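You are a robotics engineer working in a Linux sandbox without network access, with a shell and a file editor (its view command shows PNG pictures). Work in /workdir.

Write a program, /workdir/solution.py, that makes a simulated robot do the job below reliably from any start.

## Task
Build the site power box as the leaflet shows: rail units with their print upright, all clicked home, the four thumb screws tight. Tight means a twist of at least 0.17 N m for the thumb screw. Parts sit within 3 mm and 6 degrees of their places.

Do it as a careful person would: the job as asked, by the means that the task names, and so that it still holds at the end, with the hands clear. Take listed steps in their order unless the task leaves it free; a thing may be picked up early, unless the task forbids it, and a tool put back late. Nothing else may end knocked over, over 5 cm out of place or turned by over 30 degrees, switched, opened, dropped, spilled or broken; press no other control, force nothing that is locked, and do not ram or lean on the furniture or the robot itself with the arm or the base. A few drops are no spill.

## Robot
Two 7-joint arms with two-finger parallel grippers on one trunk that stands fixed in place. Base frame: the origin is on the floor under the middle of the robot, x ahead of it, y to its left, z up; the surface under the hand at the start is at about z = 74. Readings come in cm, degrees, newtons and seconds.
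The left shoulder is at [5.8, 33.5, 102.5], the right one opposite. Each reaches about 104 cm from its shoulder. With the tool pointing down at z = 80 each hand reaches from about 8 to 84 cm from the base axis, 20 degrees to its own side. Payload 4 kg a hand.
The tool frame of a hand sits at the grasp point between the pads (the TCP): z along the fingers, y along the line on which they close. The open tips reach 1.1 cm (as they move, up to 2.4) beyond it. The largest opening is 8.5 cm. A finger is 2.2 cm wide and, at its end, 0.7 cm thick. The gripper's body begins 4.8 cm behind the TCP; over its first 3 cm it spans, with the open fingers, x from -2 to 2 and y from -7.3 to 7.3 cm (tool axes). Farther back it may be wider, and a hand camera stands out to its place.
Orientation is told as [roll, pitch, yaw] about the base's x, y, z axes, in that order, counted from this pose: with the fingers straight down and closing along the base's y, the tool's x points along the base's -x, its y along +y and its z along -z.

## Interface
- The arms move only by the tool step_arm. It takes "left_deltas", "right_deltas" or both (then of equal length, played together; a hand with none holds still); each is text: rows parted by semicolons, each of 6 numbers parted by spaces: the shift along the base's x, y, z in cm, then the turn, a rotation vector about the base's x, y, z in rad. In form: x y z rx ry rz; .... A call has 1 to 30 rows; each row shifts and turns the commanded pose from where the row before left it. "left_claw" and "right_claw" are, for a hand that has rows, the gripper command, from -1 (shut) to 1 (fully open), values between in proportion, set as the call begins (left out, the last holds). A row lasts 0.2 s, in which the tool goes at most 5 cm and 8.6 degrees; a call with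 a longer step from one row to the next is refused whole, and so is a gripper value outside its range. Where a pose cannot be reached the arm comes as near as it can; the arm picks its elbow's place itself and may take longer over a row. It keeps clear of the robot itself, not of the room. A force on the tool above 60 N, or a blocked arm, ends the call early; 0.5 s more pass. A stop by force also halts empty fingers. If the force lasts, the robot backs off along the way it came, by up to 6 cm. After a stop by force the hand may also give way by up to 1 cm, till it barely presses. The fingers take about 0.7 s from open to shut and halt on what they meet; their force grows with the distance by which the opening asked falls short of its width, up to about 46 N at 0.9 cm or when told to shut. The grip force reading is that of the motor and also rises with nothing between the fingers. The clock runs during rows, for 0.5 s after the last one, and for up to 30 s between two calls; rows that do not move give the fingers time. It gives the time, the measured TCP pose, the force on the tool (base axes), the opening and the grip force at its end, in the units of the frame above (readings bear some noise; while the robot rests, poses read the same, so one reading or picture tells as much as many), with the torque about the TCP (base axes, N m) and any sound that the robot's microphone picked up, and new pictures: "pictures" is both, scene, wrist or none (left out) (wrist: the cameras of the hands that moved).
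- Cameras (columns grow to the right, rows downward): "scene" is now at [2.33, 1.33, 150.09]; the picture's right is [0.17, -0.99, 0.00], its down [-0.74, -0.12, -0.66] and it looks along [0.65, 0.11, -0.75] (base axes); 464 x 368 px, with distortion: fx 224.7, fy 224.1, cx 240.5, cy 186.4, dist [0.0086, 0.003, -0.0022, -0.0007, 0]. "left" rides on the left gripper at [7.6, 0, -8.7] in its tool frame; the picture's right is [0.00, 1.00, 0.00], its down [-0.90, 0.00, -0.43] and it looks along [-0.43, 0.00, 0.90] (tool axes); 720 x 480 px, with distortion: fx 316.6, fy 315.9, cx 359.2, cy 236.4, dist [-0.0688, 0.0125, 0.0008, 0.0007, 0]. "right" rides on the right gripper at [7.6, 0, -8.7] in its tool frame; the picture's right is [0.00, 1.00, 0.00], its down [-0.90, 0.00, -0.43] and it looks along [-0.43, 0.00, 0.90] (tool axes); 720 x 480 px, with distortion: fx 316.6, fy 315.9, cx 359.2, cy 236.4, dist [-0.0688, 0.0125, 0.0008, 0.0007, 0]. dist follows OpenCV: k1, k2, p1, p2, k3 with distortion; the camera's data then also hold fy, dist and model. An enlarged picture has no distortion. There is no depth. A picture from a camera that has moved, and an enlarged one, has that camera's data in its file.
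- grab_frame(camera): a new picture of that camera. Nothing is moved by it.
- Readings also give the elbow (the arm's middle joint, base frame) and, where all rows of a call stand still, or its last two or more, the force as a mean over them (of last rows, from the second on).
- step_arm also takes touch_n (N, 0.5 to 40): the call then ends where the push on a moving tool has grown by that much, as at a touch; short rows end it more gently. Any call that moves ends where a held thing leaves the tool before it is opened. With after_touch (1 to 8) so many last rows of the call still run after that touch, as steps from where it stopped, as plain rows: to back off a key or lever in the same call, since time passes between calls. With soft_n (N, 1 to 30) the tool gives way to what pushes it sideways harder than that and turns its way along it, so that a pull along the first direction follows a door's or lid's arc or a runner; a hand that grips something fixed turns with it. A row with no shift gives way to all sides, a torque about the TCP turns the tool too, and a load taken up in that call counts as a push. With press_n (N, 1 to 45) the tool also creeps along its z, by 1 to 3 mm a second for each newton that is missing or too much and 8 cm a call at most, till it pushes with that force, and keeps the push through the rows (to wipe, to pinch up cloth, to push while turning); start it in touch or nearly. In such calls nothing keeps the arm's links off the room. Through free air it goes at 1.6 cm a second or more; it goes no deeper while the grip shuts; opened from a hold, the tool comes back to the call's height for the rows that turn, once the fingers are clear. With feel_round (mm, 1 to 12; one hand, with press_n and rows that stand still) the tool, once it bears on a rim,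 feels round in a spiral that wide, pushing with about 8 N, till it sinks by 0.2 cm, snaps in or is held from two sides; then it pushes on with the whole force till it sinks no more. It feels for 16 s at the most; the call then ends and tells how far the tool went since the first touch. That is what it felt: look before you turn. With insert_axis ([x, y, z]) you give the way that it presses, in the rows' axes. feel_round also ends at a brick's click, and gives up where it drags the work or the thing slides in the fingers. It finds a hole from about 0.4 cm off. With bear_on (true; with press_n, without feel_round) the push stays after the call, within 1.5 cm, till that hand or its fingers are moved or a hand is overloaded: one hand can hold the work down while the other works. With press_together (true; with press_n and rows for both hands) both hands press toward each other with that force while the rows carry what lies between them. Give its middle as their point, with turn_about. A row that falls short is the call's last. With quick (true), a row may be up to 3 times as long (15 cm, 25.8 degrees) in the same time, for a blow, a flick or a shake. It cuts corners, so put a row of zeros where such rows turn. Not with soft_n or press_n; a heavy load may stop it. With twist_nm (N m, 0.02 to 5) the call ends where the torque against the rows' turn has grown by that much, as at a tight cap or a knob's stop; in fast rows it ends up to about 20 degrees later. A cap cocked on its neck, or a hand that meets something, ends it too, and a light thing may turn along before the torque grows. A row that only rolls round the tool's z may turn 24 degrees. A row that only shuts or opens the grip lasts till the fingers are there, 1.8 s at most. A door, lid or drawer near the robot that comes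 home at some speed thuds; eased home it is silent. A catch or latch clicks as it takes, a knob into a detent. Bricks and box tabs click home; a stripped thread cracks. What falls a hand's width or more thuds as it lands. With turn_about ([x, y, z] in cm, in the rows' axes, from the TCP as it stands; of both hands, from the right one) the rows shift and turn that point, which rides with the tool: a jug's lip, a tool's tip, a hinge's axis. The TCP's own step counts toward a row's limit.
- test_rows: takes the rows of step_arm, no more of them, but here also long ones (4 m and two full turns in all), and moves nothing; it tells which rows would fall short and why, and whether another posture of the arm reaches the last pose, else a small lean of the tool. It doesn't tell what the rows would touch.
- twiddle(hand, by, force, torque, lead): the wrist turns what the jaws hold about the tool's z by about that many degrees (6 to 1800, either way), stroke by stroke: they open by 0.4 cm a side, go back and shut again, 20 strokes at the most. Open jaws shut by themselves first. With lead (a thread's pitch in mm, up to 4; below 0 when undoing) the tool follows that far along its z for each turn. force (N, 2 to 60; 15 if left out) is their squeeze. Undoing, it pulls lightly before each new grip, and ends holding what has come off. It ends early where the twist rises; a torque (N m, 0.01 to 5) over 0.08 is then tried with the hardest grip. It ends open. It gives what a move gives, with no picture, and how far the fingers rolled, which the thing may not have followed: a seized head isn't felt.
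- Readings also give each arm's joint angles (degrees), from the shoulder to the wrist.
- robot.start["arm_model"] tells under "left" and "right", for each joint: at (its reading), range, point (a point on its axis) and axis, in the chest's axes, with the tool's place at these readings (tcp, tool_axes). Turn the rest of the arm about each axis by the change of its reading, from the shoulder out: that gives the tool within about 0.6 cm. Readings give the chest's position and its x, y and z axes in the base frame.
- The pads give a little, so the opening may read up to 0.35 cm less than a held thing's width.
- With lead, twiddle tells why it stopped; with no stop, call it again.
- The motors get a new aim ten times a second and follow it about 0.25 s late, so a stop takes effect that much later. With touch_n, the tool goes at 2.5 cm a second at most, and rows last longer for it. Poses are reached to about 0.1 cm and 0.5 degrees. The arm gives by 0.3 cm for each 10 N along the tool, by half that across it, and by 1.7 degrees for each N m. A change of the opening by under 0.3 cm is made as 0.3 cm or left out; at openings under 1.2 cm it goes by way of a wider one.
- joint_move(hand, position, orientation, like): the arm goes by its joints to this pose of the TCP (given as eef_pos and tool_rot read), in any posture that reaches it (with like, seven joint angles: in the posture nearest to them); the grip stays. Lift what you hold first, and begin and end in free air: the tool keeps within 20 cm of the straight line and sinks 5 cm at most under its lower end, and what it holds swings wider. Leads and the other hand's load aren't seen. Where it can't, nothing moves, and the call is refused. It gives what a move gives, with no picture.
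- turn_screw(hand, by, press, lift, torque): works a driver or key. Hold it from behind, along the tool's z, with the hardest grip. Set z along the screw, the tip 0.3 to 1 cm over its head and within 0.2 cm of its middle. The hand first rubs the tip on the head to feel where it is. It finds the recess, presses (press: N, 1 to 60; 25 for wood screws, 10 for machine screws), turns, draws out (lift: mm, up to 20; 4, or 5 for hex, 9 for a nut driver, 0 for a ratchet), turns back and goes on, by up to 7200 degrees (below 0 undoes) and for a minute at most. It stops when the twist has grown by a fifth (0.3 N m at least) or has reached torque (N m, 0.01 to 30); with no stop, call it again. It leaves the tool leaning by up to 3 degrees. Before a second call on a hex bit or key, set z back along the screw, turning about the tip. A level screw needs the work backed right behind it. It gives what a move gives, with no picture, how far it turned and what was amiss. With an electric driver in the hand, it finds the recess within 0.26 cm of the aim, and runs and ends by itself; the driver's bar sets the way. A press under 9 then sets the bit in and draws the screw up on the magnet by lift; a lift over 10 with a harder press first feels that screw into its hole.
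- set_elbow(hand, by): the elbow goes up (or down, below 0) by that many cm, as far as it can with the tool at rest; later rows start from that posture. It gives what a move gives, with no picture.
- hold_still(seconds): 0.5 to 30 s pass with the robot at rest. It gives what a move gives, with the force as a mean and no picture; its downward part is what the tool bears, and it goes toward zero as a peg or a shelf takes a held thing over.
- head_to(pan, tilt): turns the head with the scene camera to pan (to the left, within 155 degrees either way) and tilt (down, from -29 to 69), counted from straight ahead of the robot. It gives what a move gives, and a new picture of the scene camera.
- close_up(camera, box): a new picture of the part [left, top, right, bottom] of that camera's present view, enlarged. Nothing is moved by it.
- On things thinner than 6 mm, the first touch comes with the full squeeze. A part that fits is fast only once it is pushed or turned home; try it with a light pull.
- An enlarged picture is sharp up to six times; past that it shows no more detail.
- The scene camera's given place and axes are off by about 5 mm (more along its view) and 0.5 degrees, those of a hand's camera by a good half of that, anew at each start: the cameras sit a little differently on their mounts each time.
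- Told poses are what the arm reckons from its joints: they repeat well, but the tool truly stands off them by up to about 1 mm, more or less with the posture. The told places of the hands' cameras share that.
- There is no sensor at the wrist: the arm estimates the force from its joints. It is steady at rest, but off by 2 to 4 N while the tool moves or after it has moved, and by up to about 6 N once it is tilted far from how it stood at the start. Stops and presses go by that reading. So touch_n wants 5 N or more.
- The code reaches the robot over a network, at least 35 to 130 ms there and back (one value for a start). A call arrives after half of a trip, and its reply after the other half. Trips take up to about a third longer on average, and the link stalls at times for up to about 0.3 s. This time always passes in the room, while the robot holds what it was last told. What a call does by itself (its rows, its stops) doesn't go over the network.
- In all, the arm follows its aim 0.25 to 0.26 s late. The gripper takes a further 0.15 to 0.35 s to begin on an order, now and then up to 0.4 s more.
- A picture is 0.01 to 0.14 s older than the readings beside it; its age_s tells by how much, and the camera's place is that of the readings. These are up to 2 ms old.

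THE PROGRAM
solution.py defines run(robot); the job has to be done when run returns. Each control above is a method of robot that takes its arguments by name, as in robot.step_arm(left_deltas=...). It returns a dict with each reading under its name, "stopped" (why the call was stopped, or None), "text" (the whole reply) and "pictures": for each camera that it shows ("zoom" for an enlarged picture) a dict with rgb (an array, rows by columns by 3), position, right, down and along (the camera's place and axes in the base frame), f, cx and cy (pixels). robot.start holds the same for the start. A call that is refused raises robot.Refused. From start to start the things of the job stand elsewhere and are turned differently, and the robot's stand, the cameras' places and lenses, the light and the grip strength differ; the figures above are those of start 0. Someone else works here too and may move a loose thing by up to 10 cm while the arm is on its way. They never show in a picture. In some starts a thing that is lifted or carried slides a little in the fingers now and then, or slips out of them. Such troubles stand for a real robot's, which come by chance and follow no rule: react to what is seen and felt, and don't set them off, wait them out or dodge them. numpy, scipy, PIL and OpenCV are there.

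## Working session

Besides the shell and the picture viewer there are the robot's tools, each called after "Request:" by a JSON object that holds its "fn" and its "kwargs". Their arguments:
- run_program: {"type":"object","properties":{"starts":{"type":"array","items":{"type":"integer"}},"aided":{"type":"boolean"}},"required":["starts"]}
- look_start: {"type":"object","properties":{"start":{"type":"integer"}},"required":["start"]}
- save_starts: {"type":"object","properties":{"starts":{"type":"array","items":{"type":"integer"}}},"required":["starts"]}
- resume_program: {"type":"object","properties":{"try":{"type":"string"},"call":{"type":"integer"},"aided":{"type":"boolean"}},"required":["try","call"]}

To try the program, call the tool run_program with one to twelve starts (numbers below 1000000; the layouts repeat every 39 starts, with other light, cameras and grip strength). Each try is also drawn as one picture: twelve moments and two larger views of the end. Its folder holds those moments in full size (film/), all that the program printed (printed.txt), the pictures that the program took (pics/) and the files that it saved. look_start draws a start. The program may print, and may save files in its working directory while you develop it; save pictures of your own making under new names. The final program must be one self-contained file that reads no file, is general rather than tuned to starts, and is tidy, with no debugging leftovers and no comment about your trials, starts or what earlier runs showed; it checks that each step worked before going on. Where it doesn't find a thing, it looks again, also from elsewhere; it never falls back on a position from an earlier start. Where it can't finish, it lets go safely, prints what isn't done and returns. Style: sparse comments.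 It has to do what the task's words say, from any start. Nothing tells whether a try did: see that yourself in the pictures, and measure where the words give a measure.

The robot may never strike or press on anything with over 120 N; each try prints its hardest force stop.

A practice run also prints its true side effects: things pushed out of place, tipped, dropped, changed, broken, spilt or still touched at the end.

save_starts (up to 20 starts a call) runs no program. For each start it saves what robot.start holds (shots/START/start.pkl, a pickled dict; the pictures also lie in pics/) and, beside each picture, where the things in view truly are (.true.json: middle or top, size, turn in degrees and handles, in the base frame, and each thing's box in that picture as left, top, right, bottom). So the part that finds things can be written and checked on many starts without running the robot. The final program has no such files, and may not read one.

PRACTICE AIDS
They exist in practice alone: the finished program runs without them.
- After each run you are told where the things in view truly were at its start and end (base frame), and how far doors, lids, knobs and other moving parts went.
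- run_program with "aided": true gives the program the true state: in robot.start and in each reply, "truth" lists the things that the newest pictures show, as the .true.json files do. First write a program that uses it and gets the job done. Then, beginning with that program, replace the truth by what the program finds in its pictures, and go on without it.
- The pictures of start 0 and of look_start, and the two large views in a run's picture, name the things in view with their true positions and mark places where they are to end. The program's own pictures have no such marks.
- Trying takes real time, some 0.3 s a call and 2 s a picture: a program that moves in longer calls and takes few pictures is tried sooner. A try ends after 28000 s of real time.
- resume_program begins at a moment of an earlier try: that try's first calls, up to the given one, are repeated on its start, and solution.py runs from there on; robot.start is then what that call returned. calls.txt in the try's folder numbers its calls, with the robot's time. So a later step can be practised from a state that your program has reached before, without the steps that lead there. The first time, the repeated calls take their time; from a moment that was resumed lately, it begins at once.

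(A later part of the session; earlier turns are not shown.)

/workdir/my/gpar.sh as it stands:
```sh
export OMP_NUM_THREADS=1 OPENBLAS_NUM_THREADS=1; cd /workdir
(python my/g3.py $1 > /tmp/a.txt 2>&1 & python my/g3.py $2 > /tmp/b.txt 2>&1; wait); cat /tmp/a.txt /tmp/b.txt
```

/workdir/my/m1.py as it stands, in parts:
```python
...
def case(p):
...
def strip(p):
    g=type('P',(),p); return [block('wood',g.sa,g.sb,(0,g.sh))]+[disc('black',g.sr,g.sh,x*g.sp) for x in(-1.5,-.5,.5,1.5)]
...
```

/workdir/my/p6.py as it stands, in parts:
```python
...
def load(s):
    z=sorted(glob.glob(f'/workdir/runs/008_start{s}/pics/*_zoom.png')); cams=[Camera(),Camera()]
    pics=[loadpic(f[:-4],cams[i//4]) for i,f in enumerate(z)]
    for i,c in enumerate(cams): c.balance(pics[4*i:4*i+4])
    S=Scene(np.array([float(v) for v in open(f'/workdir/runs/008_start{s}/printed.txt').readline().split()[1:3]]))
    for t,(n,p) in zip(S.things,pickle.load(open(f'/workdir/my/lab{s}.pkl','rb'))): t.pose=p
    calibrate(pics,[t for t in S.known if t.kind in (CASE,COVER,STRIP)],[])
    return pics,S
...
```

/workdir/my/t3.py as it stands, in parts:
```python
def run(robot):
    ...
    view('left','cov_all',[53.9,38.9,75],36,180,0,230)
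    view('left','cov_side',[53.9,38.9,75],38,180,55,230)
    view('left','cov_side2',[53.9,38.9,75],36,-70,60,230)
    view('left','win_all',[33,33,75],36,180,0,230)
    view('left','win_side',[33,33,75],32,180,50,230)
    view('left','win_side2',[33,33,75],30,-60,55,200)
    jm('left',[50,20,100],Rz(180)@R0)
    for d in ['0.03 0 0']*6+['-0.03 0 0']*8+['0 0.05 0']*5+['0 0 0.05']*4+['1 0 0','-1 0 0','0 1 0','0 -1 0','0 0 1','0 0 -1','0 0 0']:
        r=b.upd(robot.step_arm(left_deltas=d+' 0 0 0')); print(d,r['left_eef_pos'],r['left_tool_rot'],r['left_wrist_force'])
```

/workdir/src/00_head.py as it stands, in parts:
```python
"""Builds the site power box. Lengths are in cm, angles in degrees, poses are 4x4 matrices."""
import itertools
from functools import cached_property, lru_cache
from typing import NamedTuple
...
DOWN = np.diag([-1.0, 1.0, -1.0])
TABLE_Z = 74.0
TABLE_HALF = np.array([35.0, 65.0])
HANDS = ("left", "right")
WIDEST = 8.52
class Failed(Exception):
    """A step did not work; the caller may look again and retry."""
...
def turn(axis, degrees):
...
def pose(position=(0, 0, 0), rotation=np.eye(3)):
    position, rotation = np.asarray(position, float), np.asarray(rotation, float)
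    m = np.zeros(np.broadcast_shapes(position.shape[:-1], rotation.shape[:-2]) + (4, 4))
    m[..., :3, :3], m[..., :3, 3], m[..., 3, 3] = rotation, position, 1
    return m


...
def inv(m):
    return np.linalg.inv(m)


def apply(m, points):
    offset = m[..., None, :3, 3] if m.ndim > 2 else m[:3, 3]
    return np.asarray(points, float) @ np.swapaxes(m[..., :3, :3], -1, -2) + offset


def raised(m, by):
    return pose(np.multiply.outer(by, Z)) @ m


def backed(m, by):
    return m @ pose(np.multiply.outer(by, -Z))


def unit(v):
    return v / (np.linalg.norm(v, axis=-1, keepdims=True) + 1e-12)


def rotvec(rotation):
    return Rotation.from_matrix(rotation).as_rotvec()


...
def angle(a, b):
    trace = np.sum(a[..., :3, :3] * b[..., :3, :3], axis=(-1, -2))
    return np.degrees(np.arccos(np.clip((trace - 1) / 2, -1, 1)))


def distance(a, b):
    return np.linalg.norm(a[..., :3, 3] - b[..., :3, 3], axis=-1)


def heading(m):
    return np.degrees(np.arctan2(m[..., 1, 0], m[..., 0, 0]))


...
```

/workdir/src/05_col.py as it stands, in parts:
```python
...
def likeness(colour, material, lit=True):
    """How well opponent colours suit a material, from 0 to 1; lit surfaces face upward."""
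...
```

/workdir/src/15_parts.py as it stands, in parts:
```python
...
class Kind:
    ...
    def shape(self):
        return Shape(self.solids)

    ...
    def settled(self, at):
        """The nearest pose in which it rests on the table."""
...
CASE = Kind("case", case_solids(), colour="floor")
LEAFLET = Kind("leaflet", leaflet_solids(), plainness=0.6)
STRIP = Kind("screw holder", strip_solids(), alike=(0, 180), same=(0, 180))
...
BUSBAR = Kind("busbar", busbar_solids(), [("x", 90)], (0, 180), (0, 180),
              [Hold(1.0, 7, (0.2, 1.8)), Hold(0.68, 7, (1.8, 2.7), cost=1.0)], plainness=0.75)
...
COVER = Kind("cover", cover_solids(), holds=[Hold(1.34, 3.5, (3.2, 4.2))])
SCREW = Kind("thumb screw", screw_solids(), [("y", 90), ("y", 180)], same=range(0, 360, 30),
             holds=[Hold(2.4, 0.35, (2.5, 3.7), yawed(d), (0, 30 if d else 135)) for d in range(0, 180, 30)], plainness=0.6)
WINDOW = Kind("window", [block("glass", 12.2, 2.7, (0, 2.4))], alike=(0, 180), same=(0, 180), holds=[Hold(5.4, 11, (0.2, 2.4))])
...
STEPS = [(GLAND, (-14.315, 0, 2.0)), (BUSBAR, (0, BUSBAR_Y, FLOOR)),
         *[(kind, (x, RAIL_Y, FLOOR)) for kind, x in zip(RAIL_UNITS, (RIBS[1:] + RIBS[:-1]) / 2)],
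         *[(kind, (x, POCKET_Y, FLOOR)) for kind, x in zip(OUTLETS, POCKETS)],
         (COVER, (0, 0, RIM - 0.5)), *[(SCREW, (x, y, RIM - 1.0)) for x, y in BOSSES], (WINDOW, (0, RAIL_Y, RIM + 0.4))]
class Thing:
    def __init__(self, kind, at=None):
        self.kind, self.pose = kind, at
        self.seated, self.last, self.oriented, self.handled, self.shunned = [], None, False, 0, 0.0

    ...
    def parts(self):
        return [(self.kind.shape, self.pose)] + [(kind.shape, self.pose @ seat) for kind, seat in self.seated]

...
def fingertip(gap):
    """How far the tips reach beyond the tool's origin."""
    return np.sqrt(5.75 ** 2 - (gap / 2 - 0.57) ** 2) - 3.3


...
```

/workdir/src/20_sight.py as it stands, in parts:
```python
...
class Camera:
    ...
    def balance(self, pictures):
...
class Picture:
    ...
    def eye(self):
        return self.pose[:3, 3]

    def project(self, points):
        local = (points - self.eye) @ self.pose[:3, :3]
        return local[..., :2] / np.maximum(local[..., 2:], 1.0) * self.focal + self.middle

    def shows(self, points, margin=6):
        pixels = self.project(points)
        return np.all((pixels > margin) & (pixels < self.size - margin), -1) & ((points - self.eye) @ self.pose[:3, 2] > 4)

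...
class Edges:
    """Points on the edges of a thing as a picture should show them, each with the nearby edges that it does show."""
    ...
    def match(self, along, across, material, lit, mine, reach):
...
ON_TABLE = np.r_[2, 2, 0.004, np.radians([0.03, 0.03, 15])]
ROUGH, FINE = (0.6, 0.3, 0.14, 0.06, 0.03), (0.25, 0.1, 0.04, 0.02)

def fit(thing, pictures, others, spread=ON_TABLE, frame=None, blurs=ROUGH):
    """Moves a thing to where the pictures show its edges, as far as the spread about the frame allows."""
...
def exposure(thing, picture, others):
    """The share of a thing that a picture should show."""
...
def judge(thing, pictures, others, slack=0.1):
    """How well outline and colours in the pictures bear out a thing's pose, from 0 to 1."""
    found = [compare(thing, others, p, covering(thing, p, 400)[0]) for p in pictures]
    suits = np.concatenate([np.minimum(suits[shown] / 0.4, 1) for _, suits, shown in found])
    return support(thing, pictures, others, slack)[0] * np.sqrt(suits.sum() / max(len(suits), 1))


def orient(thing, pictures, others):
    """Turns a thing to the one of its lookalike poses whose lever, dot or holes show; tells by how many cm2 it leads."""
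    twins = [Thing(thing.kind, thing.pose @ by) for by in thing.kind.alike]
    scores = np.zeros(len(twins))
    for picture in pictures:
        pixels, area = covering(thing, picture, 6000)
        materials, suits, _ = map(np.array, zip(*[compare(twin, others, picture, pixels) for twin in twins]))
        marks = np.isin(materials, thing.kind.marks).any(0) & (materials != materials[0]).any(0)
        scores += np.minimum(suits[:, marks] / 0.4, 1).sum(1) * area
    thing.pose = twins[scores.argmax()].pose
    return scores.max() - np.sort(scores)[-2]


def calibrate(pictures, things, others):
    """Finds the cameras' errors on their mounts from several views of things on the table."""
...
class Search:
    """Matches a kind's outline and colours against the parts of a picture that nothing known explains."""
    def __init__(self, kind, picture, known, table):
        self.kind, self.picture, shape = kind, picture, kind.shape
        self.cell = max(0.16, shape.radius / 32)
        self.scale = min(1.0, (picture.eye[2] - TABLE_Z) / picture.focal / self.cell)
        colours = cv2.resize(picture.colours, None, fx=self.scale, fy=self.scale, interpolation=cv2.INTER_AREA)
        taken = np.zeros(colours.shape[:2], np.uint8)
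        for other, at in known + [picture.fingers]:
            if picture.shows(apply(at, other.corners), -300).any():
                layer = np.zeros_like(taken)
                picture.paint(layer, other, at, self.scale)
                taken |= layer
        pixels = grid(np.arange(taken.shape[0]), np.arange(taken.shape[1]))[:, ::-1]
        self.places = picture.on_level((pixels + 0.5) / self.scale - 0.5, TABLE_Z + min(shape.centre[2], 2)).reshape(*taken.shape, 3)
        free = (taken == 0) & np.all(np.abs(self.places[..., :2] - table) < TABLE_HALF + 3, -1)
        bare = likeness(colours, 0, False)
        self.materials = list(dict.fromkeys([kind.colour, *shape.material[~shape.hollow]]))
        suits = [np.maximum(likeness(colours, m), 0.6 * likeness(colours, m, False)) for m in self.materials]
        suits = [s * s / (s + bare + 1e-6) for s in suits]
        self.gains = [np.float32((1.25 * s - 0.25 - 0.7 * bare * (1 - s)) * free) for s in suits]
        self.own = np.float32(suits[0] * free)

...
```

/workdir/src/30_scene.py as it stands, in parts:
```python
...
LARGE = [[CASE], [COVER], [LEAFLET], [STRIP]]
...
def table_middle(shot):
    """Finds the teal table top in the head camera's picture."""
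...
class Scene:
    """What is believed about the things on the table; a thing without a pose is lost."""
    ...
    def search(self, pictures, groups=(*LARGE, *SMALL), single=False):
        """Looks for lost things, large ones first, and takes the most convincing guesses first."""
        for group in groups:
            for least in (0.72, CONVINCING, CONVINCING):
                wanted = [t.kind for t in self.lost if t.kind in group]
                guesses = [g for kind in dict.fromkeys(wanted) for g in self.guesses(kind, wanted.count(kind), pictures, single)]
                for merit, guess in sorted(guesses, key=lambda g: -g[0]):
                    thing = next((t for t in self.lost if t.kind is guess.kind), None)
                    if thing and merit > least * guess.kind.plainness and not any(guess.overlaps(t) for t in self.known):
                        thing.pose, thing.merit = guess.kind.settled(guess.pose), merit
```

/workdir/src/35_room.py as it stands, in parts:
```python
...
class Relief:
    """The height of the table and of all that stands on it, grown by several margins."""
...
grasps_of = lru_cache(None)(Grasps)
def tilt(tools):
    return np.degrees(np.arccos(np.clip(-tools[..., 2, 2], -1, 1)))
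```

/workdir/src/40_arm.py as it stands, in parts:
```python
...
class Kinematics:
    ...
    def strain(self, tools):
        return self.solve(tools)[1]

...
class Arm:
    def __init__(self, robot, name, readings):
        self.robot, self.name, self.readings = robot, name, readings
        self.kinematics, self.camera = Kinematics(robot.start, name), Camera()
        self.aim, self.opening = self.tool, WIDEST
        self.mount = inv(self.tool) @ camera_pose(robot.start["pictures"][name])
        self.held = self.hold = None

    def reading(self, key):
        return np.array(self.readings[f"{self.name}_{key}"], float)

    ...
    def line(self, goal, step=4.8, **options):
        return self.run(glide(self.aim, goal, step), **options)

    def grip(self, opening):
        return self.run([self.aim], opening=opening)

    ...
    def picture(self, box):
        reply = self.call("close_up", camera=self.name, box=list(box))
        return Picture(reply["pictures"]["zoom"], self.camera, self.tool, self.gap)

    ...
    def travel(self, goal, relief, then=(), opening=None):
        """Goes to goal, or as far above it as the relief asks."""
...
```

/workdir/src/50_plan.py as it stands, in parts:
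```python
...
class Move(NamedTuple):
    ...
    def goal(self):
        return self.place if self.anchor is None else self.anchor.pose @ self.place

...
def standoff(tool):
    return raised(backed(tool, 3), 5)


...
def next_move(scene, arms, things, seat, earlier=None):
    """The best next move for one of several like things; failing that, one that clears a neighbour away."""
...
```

```bash
cd /workdir
cat >> src/30_scene.py <<'E'

    def lose(self, thing):
        thing.last, thing.pose, thing.oriented, thing.shunned = thing.centre, None, False, 0.0

    def confirm(self, picture, focus, carried=()):
        """Refits the things near a point that the picture shows; those that it belies are lost."""
        for thing in self.known:
            if thing.kind is LEAFLET or np.linalg.norm(thing.centre - focus) > 13 + thing.kind.shape.radius:
                continue
            others = self.parts(thing) + list(carried)
            share = exposure(thing, picture, others) * (2 if thing.kind.shape.radius > 10 else 1)
            if share > 0.35:
                trial = copy.copy(thing)
                fit(trial, [picture], others, NUDGED)
                thing.merit = judge(trial, [picture], others)
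                if thing.merit < 0.45 * thing.kind.plainness * min(1, share + 0.2):
                    self.lose(thing)
                elif share > 0.5:
                    thing.pose = thing.kind.settled(trial.pose)
                    self.orient(thing, [picture], others)

    def orient(self, thing, pictures, others):
        if len(thing.kind.alike) > len(thing.kind.same) and orient(thing, pictures, others) > 0.15:
            thing.pose, thing.oriented = thing.kind.settled(thing.pose), True

    def strangers(self, picture, carried=()):
        """Places on the table where the picture shows something unexplained."""
        search = Search(SCREW, picture, self.parts() + list(carried), self.table)
        inside = np.all(np.abs(search.places[..., :2] - self.table) < TABLE_HALF - 3, -1)
        odd = cv2.erode(np.uint8(search.free & inside & (search.bare < 0.02)), np.ones((6, 6)), borderValue=0)
        count, _, stats, middles = cv2.connectedComponentsWithStats(odd)
        return [search.places[int(row), int(column)] for (column, row), size in zip(middles[1:], stats[1:, 4]) if size > 25]
E
python - <<'E'
s=open('/workdir/src/20_sight.py').read()
s=s.replace("""    thing.pose = twins[scores.argmax()].pose
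    return scores.max() - np.sort(scores)[-2]
""","""    lead = scores.max() - np.sort(scores)[-2]
    if lead > 0.15:
        thing.pose = twins[scores.argmax()].pose
    return lead
""")
s=s.replace("ROUGH, FINE =","NUDGED = ON_TABLE * (0.25, 0.25, 1, 1, 1, 0.4)\nIN_HAND = np.r_[0.3, 0.06, 0.3, np.radians([0.7, 5, 0.7])]\nROUGH, FINE =")
s=s.replace("        free = (taken == 0) &","        self.free = free = (taken == 0) &").replace("        bare = likeness(colours, 0, False)","        self.bare = bare = likeness(colours, 0, False)")
open('/workdir/src/20_sight.py','w').write(s)
s=open('/workdir/src/00_head.py').read()
s=s.replace("import itertools\n","import copy\nimport itertools\n")
open('/workdir/src/00_head.py','w').write(s)
s=open('/workdir/src/15_parts.py').read()
s=s.replace("self.handled, self.shunned = [], None, False, 0, 0.0","self.handled, self.shunned = [], None, len(kind.alike) <= len(kind.same), 0, 0.0")
open('/workdir/src/15_parts.py','w').write(s)
s=open('/workdir/src/30_scene.py').read()
s=s.replace("thing.last, thing.pose, thing.oriented, thing.shunned = thing.centre, None, False, 0.0","thing.last, thing.pose, thing.shunned = thing.centre, None, 0.0\n        thing.oriented = len(thing.kind.alike) <= len(thing.kind.same)")
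s=s.replace("thing.pose, thing.merit = guess.kind.settled(guess.pose), merit\n","thing.pose, thing.merit = guess.kind.settled(guess.pose), merit\n                        self.orient(thing, [p for p in pictures if p.shows(thing.centre)], self.parts(thing))\n")
open('/workdir/src/30_scene.py','w').write(s)
E
cat > src/60_job.py <<'E'


# ---------------------------------------------------------------- the job

AHEAD, AT_HAND = (150, 10, 570, 290), (70, 10, 650, 397)


class Job:
    def __init__(self, robot):
        readings = dict(robot.start)
        self.arms = [Arm(robot, name, readings) for name in HANDS]
        self.scene = Scene(table_middle(robot.start["pictures"]["scene"]))
        self.active = None

    def relief(self, *but):
        return Relief(self.scene.table, self.scene.parts(*but))

    def park(self, arm):
        arm.travel(pose((36, 48 * arm.kinematics.side, 105), turn("z", 180) @ DOWN), self.relief(), opening=WIDEST)

    def use(self, arm):
        if self.active not in (None, arm):
            self.park(self.active)
        self.active = arm

    # ------------------------------------------------------------ looking

    def overlook(self, point, far, arms=None, yaws=range(90, 271, 30), leans=(0, 25, 45)):
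        """A picture of a point from far cm away."""
        choices = []
        for arm in arms or self.arms:
            turns = pose(rotation=(turn("z", yaws)[:, None] @ turn("y", leans) @ DOWN).reshape(-1, 3, 3))
            cameras = turns @ arm.mount
            tools = pose(point - far * cameras[:, :3, :3] @ unit(np.array([0, -0.27, 1])) - cameras[:, :3, 3]) @ turns
            costs = arm.kinematics.strain(tools) + angle(arm.aim, tools) / 90 + 3 * (arm is not self.active)
            choices.append((costs.min(), arm, tools[costs.argmin()]))
        cost, arm, tool = min(choices, key=lambda choice: choice[0])
        if not np.isfinite(cost):
            return None
        self.use(arm)
        arm.travel(tool, self.relief(), opening=None if arm.held else WIDEST)
        return arm.picture(AHEAD)

    def sweep(self, arm, extra=()):
        """Pictures of the arm's half of the table."""
        spots = [(-19, 16), (-19, 45), (7, 45), (7, 16)]
        places = [np.r_[self.scene.table + (x, y * arm.kinematics.side), TABLE_Z] for x, y in spots]
        pictures = [self.overlook(p, 48, [arm], [180], [25]) or self.overlook(p, 45, [arm]) for p in places]
        pictures += [self.overlook(np.r_[self.scene.table - (9, 0), TABLE_Z], 36, [arm], [yaw]) for yaw in extra]
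        return [p for p in pictures if p]

    def survey(self):
        for arm in self.arms:
            arm.line(raised(arm.aim, max(0, 105 - arm.aim[2, 3])), opening=WIDEST)
        self.active, pictures = self.arms[0], []
        for arm in self.arms[::-1]:
            own = self.sweep(arm, (90, 270))
            arm.camera.balance(own)
            pictures += own
        scene = self.scene
        scene.search(pictures, LARGE, single=True)
        calibrate(pictures, [t for t in scene.known if t.kind is not LEAFLET], [])
        scene.search(pictures)
        calibrate(pictures, [t for t in scene.known if t.kind not in (LEAFLET, WINDOW, SCREW, BUSBAR)], [])
        for thing in scene.lost:
            thing.last = None
        self.recover([place for picture in pictures for place in scene.strangers(picture)])

    def recover(self, suspects=()):
        """Looks for lost things: where they were and at unexplained places, then all over the table."""
        scene, tried = self.scene, []
        for place in [t.last for t in scene.lost if t.last is not None] + list(suspects):
            if scene.lost and all(np.linalg.norm(place - other) > 8 for other in tried):
                tried.append(place)
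                self.rescan(place)
        for arm in sorted(self.arms, key=lambda arm: arm is not self.active):
            if scene.lost:
                scene.search(self.sweep(arm))

    def rescan(self, place):
        picture = self.overlook(np.r_[place[:2], TABLE_Z], 38)
        if picture:
            self.scene.confirm(picture, place)
            self.scene.search([picture])

    def look(self, arm, focus):
        """Checks the surroundings of a point from where the hand is; tells whether all was as believed."""
        scene, picture = self.scene, arm.picture(AT_HAND)
        carried = self.check_hold(arm, picture) if arm.held else []
        lost = len(scene.lost)
        scene.confirm(picture, focus, carried)
        odd = [place for place in scene.strangers(picture, carried) if np.linalg.norm((place - focus)[:2]) < 10]
        return len(scene.lost) == lost, odd

    def check_hold(self, arm, picture):
        """Measures how the thing lies in the fingers."""
        thing, tool = arm.held, arm.tool
        thing.pose = tool @ arm.hold
        fit(thing, [picture], self.scene.parts(), IN_HAND, backed(tool, 1 - fingertip(arm.gap)))
        thing.merit = judge(thing, [picture], self.scene.parts())
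        arm.hold = inv(tool) @ thing.pose
        return thing.parts

    # ------------------------------------------------------------ handling

    def take(self, move):
        arm, thing, grasps = move.arm, move.thing, grasps_of(move.thing.kind)
        tool, width = thing.pose @ move.hold, grasps.widths[move.grasp]
        arm.travel(tool, self.relief(), opening=grasps.openings[move.grasp])
        if arm.line(tool, 2.0, touch_n=12)["stopped"]:
            raise Failed(f"the fingers met something at the {thing.kind.name}")
        arm.grip(0.0)
        if not -0.45 < arm.gap - width < 0.25:
            raise Failed(f"the fingers did not close on the {thing.kind.name}")
        arm.held, arm.hold = thing, inv(move.hold)
        self.scene.things.remove(thing)
        arm.line(raised(arm.aim, 1.5), 0.75)

    def release(self, arm, opening):
        thing = arm.held
        thing.pose = arm.tool @ arm.hold
        arm.grip(opening)
        arm.held = None
        return thing

    def put(self, move):
        arm, thing = move.arm, move.thing
        arm.travel(move.goal @ inv(arm.hold), self.relief())
        self.look(arm, move.goal[:3, 3])
        tool = move.goal @ inv(arm.hold)
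        arm.line(raised(tool, arm.aim[2, 3] - tool[2, 3]))
        opening = grasps_of(thing.kind).openings[move.grasp]
        if move.anchor is None:
            arm.line(tool, 2.0, touch_n=10)
            self.release(arm, opening)
            thing.pose, thing.handled, thing.shunned = thing.kind.settled(thing.pose), thing.handled + 1, 0.0
            self.scene.things.append(thing)
        else:
            self.seat(arm, tool)
            self.release(arm, opening)
            self.scene.case.seated.append((thing.kind, move.place))
        arm.line(raised(arm.aim, 2.5), 1.25)
        arm.aim = arm.aim

    def seat(self, arm, tool):
        arm.line(raised(tool, -0.4), 2.0, touch_n=10)
        if arm.held.kind not in (SCREW, COVER):
            for force in (25, 45):
                reply = arm.run([arm.aim] * 5, press_n=force, insert_axis=[0, 0, -1])
                if "click" in reply["text"]:
                    break

    def advance(self, kind, seat):
        """One move toward seating a part; tells whether it is seated."""
        scene, move = self.scene, None
        for _ in range(4):
            self.recover()
            things = [t for t in scene.known if t.kind is kind]
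            move = next_move(scene, self.arms, [move.thing] if move and move.thing in things else things, seat, move)
            arm, view = move.arm, standoff(move.thing.pose @ move.hold)
            if arm is self.active and getattr(self, "seen", None) is move.thing and distance(arm.aim, view) < 8 and angle(arm.aim, view) < 35:
                break
            self.use(arm)
            arm.travel(view, self.relief(), [move.thing.pose @ move.hold], WIDEST)
            fine, odd = self.look(arm, move.thing.centre)
            self.seen = move.thing if fine else None
        self.seen = None
        self.take(move)
        self.put(move)
        return move.anchor is scene.case

    def build(self):
        self.survey()
        for kind, place in STEPS:
            while not self.advance(kind, pose(place)):
                pass


def run(robot):
    Job(robot).build()
E
cat > my/dbg.py <<'E'


# ======== DEBUG
import time, pickle, traceback, os, re
LOG = open("log.txt", "w")
def log(*a):
    print(*a, file=LOG, flush=True)
def fmt(m):
    return "%s t%.0f h%.0f" % (np.round(m[:3, 3], 2), np.degrees(np.arccos(min(1, abs(m[2, 2])))), heading(m))
def diff(a, b):
    d = inv(a) @ b
    return "%s %s" % (np.round(d[:3, 3], 2), np.round(np.degrees(rotvec(d[:3, :3])), 1))
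NCALL, TRUTH, JOB = [0], [None], [None]
_call = Arm.call
def call(self, control, **arguments):
    t0 = self.readings["time_s"]
    reply = _call(self, control, **arguments)
    NCALL[0] += 1
    if reply.get("truth"): TRUTH[0] = reply["truth"]
    opts = {k: (v.count(";") + 1 if isinstance(v, str) else np.round(v, 2).tolist()) for k, v in arguments.items() if k not in ("hand", "camera", "box")}
    extra = [l for l in reply["text"].split("\n") if not re.match(r"(left|right|chest|head|time_s)[_ :]", l) and l.strip()]
    if control != "close_up":
        log("#%d %.0fs %s %s" % (NCALL[0], reply["time_s"], control[:5], " ".join("%s=%s" % (k.replace("left_", "L").replace("right_", "R"), v) for k, v in opts.items())),
            "| z%.2f err%s a%.1f F%s g%.2f" % (self.tool[2, 3], np.round(self.tool[:3, 3] - self.aim[:3, 3], 2), angle(self.tool, self.aim), self.reading("wrist_force").round(0), self.gap),
            "STOP " + str(reply["stopped"]) if reply["stopped"] else "", " / ".join(extra)[:VERBOSE])
    return reply
VERBOSE = 400
Arm.call = call
def draw(p, things, name):
    im = p.rgb.copy()
    for t in things:
        if not p.shows(t.centre, -250): continue
        e = Edges(t, [q for o in things if o is not t for q in o.parts], p, .2)
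        if not e.count: continue
        near = (e.weights * np.exp(-(e.offsets / max(.06 / e.pixel, 1.3)) ** 2 / 2)).max(1)
        for u, n, c in zip(p.project(e.points), near, e.crease):
            cv2.circle(im, tuple((u * 16).round().astype(int)), 12, (0, 255, 255) if c else (255, 0, 255) if n > .15 else (255, 255, 0) if n > .04 else (255, 0, 0), -1, cv2.LINE_AA, 4)
    cv2.imwrite(name, im[..., ::-1], [1, 88])
_picture = Arm.picture
LAST = [None]
def picture(self, box):
    LAST[0] = _picture(self, box)
    return LAST[0]
Arm.picture = picture
def truth_error(t):
    if not TRUTH[0] or t.kind in (SCREW, WINDOW, STRIP, LEAFLET): return ""
    d = min(TRUTH[0], key=lambda q: np.linalg.norm(q["centre"] - t.centre))
    return "e%s" % np.round(t.centre - d["centre"], 1)
_look = Job.look
def look(self, arm, focus):
    for t in self.scene.known: t.merit = None
    before, hold = {t: t.pose for t in self.scene.known}, arm.hold
    r = _look(self, arm, focus)
    draw(LAST[0], self.scene.known + ([arm.held] if arm.held else []), "v%03d.jpg" % NCALL[0])
    log("  look v%03d" % NCALL[0], "odd", [o.round() for o in r[1]], "; ".join("%s %.2f %s" % (t.kind.name[:6], t.merit, "LOST" if t.pose is None else "d%.2f%s %s" % (np.linalg.norm(t.centre - apply(p, t.kind.shape.centre)), "o" * t.oriented, truth_error(t))) for t, p in before.items() if t.merit is not None))
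    if arm.held: log("  hold %.2f" % arm.held.merit, np.round(apply(arm.hold, arm.held.kind.shape.centre) - apply(hold, arm.held.kind.shape.centre), 2), np.round(np.degrees(rotvec(arm.hold[:3, :3] @ hold[:3, :3].T)), 1), truth_error(arm.held))
    return r
Job.look = look
_take = Job.take
def take(self, move):
    g = grasps_of(move.thing.kind)
    log("TAKE", move.thing.kind.name, move.arm.name, "cost %.1f w%.1f tilt %.0f/%.0f" % (move.cost, g.widths[move.grasp], tilt(move.thing.pose @ move.hold), tilt(move.goal @ move.hold)), fmt(move.thing.pose), "->", "seat" if move.anchor else fmt(move.goal))
    return _take(self, move)
Job.take = take
_survey = Job.survey
def survey(self):
    _survey(self)
    log("SURVEY lost", [t.kind.name for t in self.scene.lost], "; ".join("%s %.2f%s %s" % (t.kind.name[:6], t.merit, "o" * t.oriented, np.round(t.centre).astype(int)) for t in self.scene.known))
    for a in self.arms: log(" cam", a.camera.gain.round(2), diff(np.eye(4), a.camera.correction))
Job.survey = survey
KINDS = [CASE, LEAFLET, STRIP] + [k for k, _ in STEPS]
def snapshot(job):
    s = job.scene
    return dict(table=s.table, active=job.active.name, seated=[(KINDS.index(k), p) for k, p in s.case.seated],
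                things=[(KINDS.index(t.kind), t.pose, t.oriented, t.handled) for t in s.things],
                arms=[(a.camera.correction, a.camera.gain, a.mount, a.aim, a.opening) for a in job.arms], call=NCALL[0])
_advance = Job.advance
def advance(self, kind, seat):
    pickle.dump(snapshot(self), open("s%03d.pkl" % NCALL[0], "wb"))
    log("== %s at call %d cpu %.0f real %.0f" % (kind.name, NCALL[0], time.process_time(), time.time() - T0))
    return _advance(self, kind, seat)
Job.advance = advance
T0 = time.time()
def restore(robot, path):
    d = pickle.load(open(path, "rb"))
    first = pickle.load(open("/workdir/shots/0/start.pkl", "rb"))
    class R:
        start = {**first, **{k: v for k, v in robot.start.items() if k != "pictures"}}
        def __getattr__(self, k): return getattr(robot, k)
    job = Job(R())
    job.scene = Scene(d["table"]); job.scene.things = []
    for k, p, o, h in d["things"]:
        t = job.scene.case if KINDS[k] is CASE else Thing(KINDS[k])
        t.pose, t.oriented, t.handled = p, o, h
        job.scene.things.append(t)
    job.scene.case.seated = [(KINDS[k], p) for k, p in d["seated"]]
    for a, v in zip(job.arms, d["arms"]): a.camera.correction, a.camera.gain, a.mount, a.aim, a.opening = v
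    job.active = job.arms[HANDS.index(d["active"])]
    NCALL[0] = d["call"]
    return job
def guarded(f):
    try: f()
    except Exception:
        log(traceback.format_exc()); print(traceback.format_exc()[-600:])
    print("calls", NCALL[0], "cpu %.0f real %.0f" % (time.process_time(), time.time() - T0))
E
cat > my/build.sh <<'E'
cd /workdir; cat src/*.py "$@" > solution.py; python -c "import ast;ast.parse(open('solution.py').read())"
E
cat > my/e1.py <<'E'
def run(robot):
    def f():
        job=Job(robot); job.survey()
        for kind, place in STEPS[:4]:
            while not job.advance(kind, pose(place)): pass
        job.park(job.active)
    guarded(f)
E
bash my/build.sh my/dbg.py my/e1.py
```

```text
(no output)
```

Request:
{"fn": "run_program", "kwargs": {"starts": [2], "aided": true}}

```text
start 2: the program ran to its end; ended at 287 s after 145 calls; force stops 0; side effects: none; picture: runs/009_start2/film.png
truly, at the start (base frame, cm): power box case middle [55.9, -3.2, 76.7], turned -89.0 degrees; copper busbar middle [33.4, -30.3, 75.4], turned 92.0 degrees; cable gland middle [33.4, 3.8, 75.7], turned 146.0 degrees; power box cover middle [65.1, 34.9, 76.2], turned -161.0 degrees; main switch middle [57.8, -53.6, 75.8], turned -80.0 degrees; earth leakage trip middle [73.9, -32.1, 75.8], turned -97.0 degrees; surge arrester middle [67.7, -39.3, 77.0], turned -103.0 degrees; supply lamp middle [69.6, -48.4, 74.9], turned -170.0 degrees; circuit breaker middle [37.3, -54.0, 74.9], turned -20.0 degrees; circuit breaker middle [61.0, -24.5, 74.9], turned 97.0 degrees; circuit breaker middle [52.4, -30.2, 74.9], turned 45.0 degrees; neutral block middle [55.2, -40.4, 77.0], turned -69.0 degrees; earth block middle [46.9, -50.6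, 74.9], turned -176.0 degrees; yellow site outlet middle [41.5, -21.4, 76.6], turned -20.0 degrees; blue site outlet middle [35.0, -11.0, 76.6], turned -65.0 degrees; blue site outlet middle [39.9, -37.8, 76.6], turned -85.0 degrees
truly, at the end (base frame, cm): power box case middle [55.9, -3.2, 76.7], turned -89.0 degrees; copper busbar middle [33.4, -30.3, 75.4], turned 92.0 degrees; cable gland middle [55.5, 11.2, 77.7], turned -89.0 degrees; power box cover middle [65.1, 34.9, 76.2], turned -161.0 degrees; main switch middle [57.8, -53.6, 75.8], turned -80.0 degrees; earth leakage trip middle [73.9, -32.1, 75.8], turned -97.0 degrees; surge arrester middle [67.7, -39.3, 77.0], turned -103.0 degrees; supply lamp middle [69.6, -48.4, 74.9], turned -170.0 degrees; circuit breaker middle [37.3, -54.0, 74.9], turned -20.0 degrees; circuit breaker middle [61.0, -24.5, 74.9], turned 97.0 degrees; circuit breaker middle [52.4, -30.2, 74.9], turned 45.0 degrees; neutral block middle [55.2, -40.4, 77.0], turned -69.0 degrees; earth block middle [46.9, -50.6, 74.9], turned -176.0 degrees; yellow site outlet middle [41.5, -21.4, 76.6], turned -20.0 degrees; blue site outlet middle [35.0, -11.0, 76.6], turned -65.0 degrees; blue site outlet middle [39.9, -37.8, 76.6], turned -85.0 degrees
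 File "solution.py", line 1410, in sweep
    pictures = [self.overlook(p, 48, [arm], [180], [25]) or self.overlook(p, 45, [arm]) for p in places]
                                                            ~~~~~~~~~~~~~^^^^^^^^^^^^^^
  File "solution.py", line 1403, in overlook
    arm.travel(tool, self.relief(), opening=None if arm.held else WIDEST)
    ~~~~~~~~~~^^^^^^^^^^^^^^^^^^^^^^^^^^^^^^^^^^^^^^^^^^^^^^^^^^^^^^^^^^^
  File "solution.py", line 1192, in travel
    raise Failed(f"the {self.name} arm did not arrive: {reply['stopped']}")
<run_path>.Failed: the right arm did not arrive: None

calls 145 cpu 68 real 275
```

```bash
cd /workdir/runs/009_start2; ls | head -30 | tr '\n' ' '; cut -c1-420 log.txt | head -52
```

```text
calls.txt film film.png log.txt pics printed.txt s047.pkl s143.pkl solution.py v067.jpg v089.jpg v109.jpg v131.jpg v137.jpg #1 1s step_ Ldeltas=1 Lclaw=1.0 | z107.69 err[0. 0. 0.] a0.0 F[ 0. -0.  0.] g8.51  
#2 2s step_ Rdeltas=1 Rclaw=1.0 | z105.07 err[-0.04 -0.03  0.07] a0.1 F[-1.  0. -1.] g8.51  
#3 8s step_ Ldeltas=25 Lclaw=1.0 | z104.86 err[-0.15  0.11 -0.14] a0.2 F[0. 2. 0.] g8.51  
#4 11s step_ Rdeltas=13 Rclaw=1.0 | z109.69 err[-0.06 -0.07  0.05] a0.1 F[-1.  0.  2.] g8.51  
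#6 15s step_ Rdeltas=14 Rclaw=1.0 | z109.35 err[-0.02 -0.02 -0.03] a0.2 F[-0.  2.  1.] g8.51  
#8 17s step_ Rdeltas=7 Rclaw=1.0 | z109.43 err[-0.06  0.02  0.05] a0.1 F[ 0. -1.  1.] g8.51  
#10 19s step_ Rdeltas=8 Rclaw=1.0 | z109.43 err[-0.05  0.    0.05] a0.1 F[-1. -0. -0.] g8.51  
#12 21s step_ Rdeltas=6 | z101.05 err[-0.06  0.02  0.05] a0.1 F[1. 1. 0.] g8.51  
#13 28s joint position=[42.0, -20.0, 101.0] orientation=[0.0, 0.0, 90.0] like=[19.9, 12.4, 0.0, 99.3, -0.0, 68.3, -109.9] | z101.01 err[0.01 0.03 0.01] a89.8 F[-1. -1.  1.] g8.51  
#14 30s step_ Rdeltas=6 Rclaw=1.0 | z100.72 err[ 0.03  0.05 -0.06] a0.3 F[-0.  0.  2.] g8.51  
#16 35s step_ Rdeltas=25 Rclaw=1.0 | z100.75 err[-0.08 -0.02 -0.03] a0.0 F[-1.  0.  1.] g8.51  
#18 39s step_ Rdeltas=13 Rclaw=1.0 | z104.99 err[-0.2  -0.04 -0.01] a0.3 F[-0. -1. -0.] g8.51  
#19 42s step_ Ldeltas=10 Lclaw=1.0 | z109.53 err[-0.11 -0.05 -0.11] a0.3 F[0. 1. 0.] g8.51  
#21 44s step_ Ldeltas=8 Lclaw=1.0 | z109.61 err[-0.04  0.08 -0.03] a0.3 F[-1. -0.  0.] g8.51  
#23 46s step_ Ldeltas=5 Lclaw=1.0 | z109.33 err[-0.09  0.07 -0.03] a0.3 F[1. 1. 0.] g8.51  
#25 48s step_ Ldeltas=8 Lclaw=1.0 | z109.29 err[-0.12  0.02 -0.07] a0.2 F[1. 2. 2.] g8.51  
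#27 51s step_ Ldeltas=13 Lclaw=1.0 | z97.67 err[-0.05  0.03 -0.09] a0.4 F[ 1. -0. -0.] g8.51  
#29 57s step_ Ldeltas=25 Lclaw=1.0 | z100.73 err[-0.07 -0.03 -0.06] a0.3 F[-1.  0.  2.] g8.51  
#31 89s step_ Ldeltas=6 Lclaw=1.0 | z109.56 err[-0.16  0.05 -0.08] a0.4 F[-1.  1.  1.] g8.51  
#33 92s step_ Ldeltas=8 Lclaw=1.0 | z109.59 err[-0.16  0.05 -0.05] a0.4 F[0. 1. 1.] g8.51  
#35 95s step_ Ldeltas=14 Lclaw=1.0 | z109.33 err[-0.07  0.02 -0.03] a0.2 F[ 0. -0.  1.] g8.51  
#37 98s step_ Ldeltas=8 Lclaw=1.0 | z109.31 err[-0.13  0.03 -0.05] a0.1 F[ 0.  1. -1.] g8.51  
#39 102s step_ Ldeltas=10 Lclaw=1.0 | z105.03 err[-0.13  0.09  0.03] a0.4 F[1. 0. 1.] g8.51  
#40 104s step_ Rdeltas=8 Rclaw=1.0 | z109.63 err[-0.16  0.04 -0.01] a0.2 F[-0.  1. -1.] g8.51  
#42 107s step_ Rdeltas=8 Rclaw=1.0 | z109.26 err[-0.16  0.05 -0.12] a0.1 F[1. 0. 1.] g8.51  
#44 110s step_ Rdeltas=7 Rclaw=1.0 | z109.32 err[-0.23 -0.06 -0.06] a0.0 F[ 0.  0. -0.] g8.51  
#46 113s step_ Rdeltas=8 Rclaw=1.0 | z109.33 err[-0.15 -0.05 -0.05] a0.0 F[ 0. -1.  2.] g8.51  
SURVEY lost ['window'] case 0.89o [56 -3 77]; leafle 0.85o [85 -2 87]; screw  0.71o [41 -7 75]; cable  0.72o [33  4 76]; busbar 0.58o [ 33 -30  75]; main s 0.82o [ 58 -54  76]; earth  0.66o [ 74 -32  76]; surge  0.73o [ 68 -39  77]; supply 0.83 [ 69 -48  75]; circui 0.84o [ 37 -54  75]; circui 0.79o [ 52 -30  75]; circui 0.78o [ 61 -24  75]; neutra 0.77o [ 55 -40  77]; earth  0.84o [ 47 -51  75]; yellow 0.79 [ 41 -21
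 cam [0.77 0.8  0.82] [-0.23  0.03  0.09] [-0.2  0.5  0.1]
 cam [0.98 0.99 1.02] [ 0.18  0.1  -0.38] [-0.1 -0.1 -0. ]
== cable gland at call 47 cpu 45 real 130
#48 117s step_ Rdeltas=5 Rclaw=1.0 | z109.64 err[-0.11  0.01  0.  ] a0.2 F[1. 0. 0.] g8.51  
#50 120s step_ Rdeltas=8 Rclaw=1.0 | z109.28 err[-0.19 -0.02 -0.1 ] a0.1 F[-0. -0.  0.] g8.51  
#52 122s step_ Rdeltas=7 Rclaw=1.0 | z109.24 err[-0.14  0.04 -0.14] a0.3 F[-0. -0.  2.] g8.51  
#54 124s step_ Rdeltas=8 Rclaw=1.0 | z109.32 err[-0.09  0.   -0.06] a0.2 F[-2. -1.  0.] g8.51  
#56 129s step_ Rdeltas=9 Rclaw=1.0 | z104.91 err[-0.22 -0.05 -0.09] a0.2 F[ 1.  0. -2.] g8.51  
#57 132s step_ Ldeltas=10 Lclaw=1.0 | z109.65 err[-0.1  -0.02  0.01] a0.2 F[1. 1. 0.] g8.51  
#59 134s step_ Ldeltas=8 Lclaw=1.0 | z109.68 err[-0.13  0.06  0.04] a0.2 F[1. 0. 1.] g8.51  
#61 136s step_ Ldeltas=5 Lclaw=1.0 | z109.49 err[-0.05  0.07  0.13] a0.2 F[-1.  0.  1.] g8.51  
#63 138s step_ Ldeltas=8 Lclaw=1.0 | z109.44 err[-0.09  0.05  0.08] a0.1 F[1. 3. 0.] g8.51  
#65 143s step_ Ldeltas=10 Lclaw=1.0 | z105.09 err[-0.11  0.12  0.09] a0.4 F[-0.  1.  0.] g8.51  
#66 147s step_ Rdeltas=14 Rclaw=1.0 | z84.96 err[-0.21 -0.05 -0.18] a0.2 F[-1.  0.  1.] g8.51  
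  look v067 odd [] screw  0.83 d0.09o ; cable  0.92 d0.11o e[-0.1 -0.   0. ]; thumb  0.53 d0.36o ; thumb  0.20 LOST
#68 149s step_ Rdeltas=6 Rclaw=1.0 | z102.62 err[-0.22 -0.07 -0.13] a0.4 F[0. 1. 0.] g8.51  
#70 153s step_ Rdeltas=11 Rclaw=1.0 | z109.53 err[-0.16  0.01 -0.11] a0.2 F[ 0. -0.  1.] g8.51  
#72 155s step_ Rdeltas=9 Rclaw=1.0 | z109.31 err[-0.2  -0.02 -0.07] a0.3 F[ 0. -1. -0.] g8.51  
#74 158s step_ Rdeltas=7 Rclaw=1.0 | z109.30 err[-0.22 -0.02 -0.08] a0.1 F[-1.  0. -0.] g8.51  
#76 160s step_ Rdeltas=8 Rclaw=1.0 | z109.33 err[-0.21  0.05 -0.05] a0.1 F[-0. -1.  1.] g8.51  
#78 165s step_ Rdeltas=9 Rclaw=1.0 | z104.92 err[-0.25 -0.04 -0.08] a0.3 F[-0. -0. -0.] g8.51  
#79 168s step_ Ldeltas=10 Lclaw=1.0 | z109.77 err[-0.    0.04  0.13] a0.1 F[-0.  1.  0.] g8.51  
#81 170s step_ Ldeltas=8 Lclaw=1.0 | z109.81 err[-0.08  0.08  0.17] a0.2 F[1. 1. 1.] g8.51  
#83 172s step_ Ldeltas=5 Lclaw=1.0 | z109.50 err[-0.06  0.02  0.14] a0.2 F[0. 1. 2.] g8.51  
```

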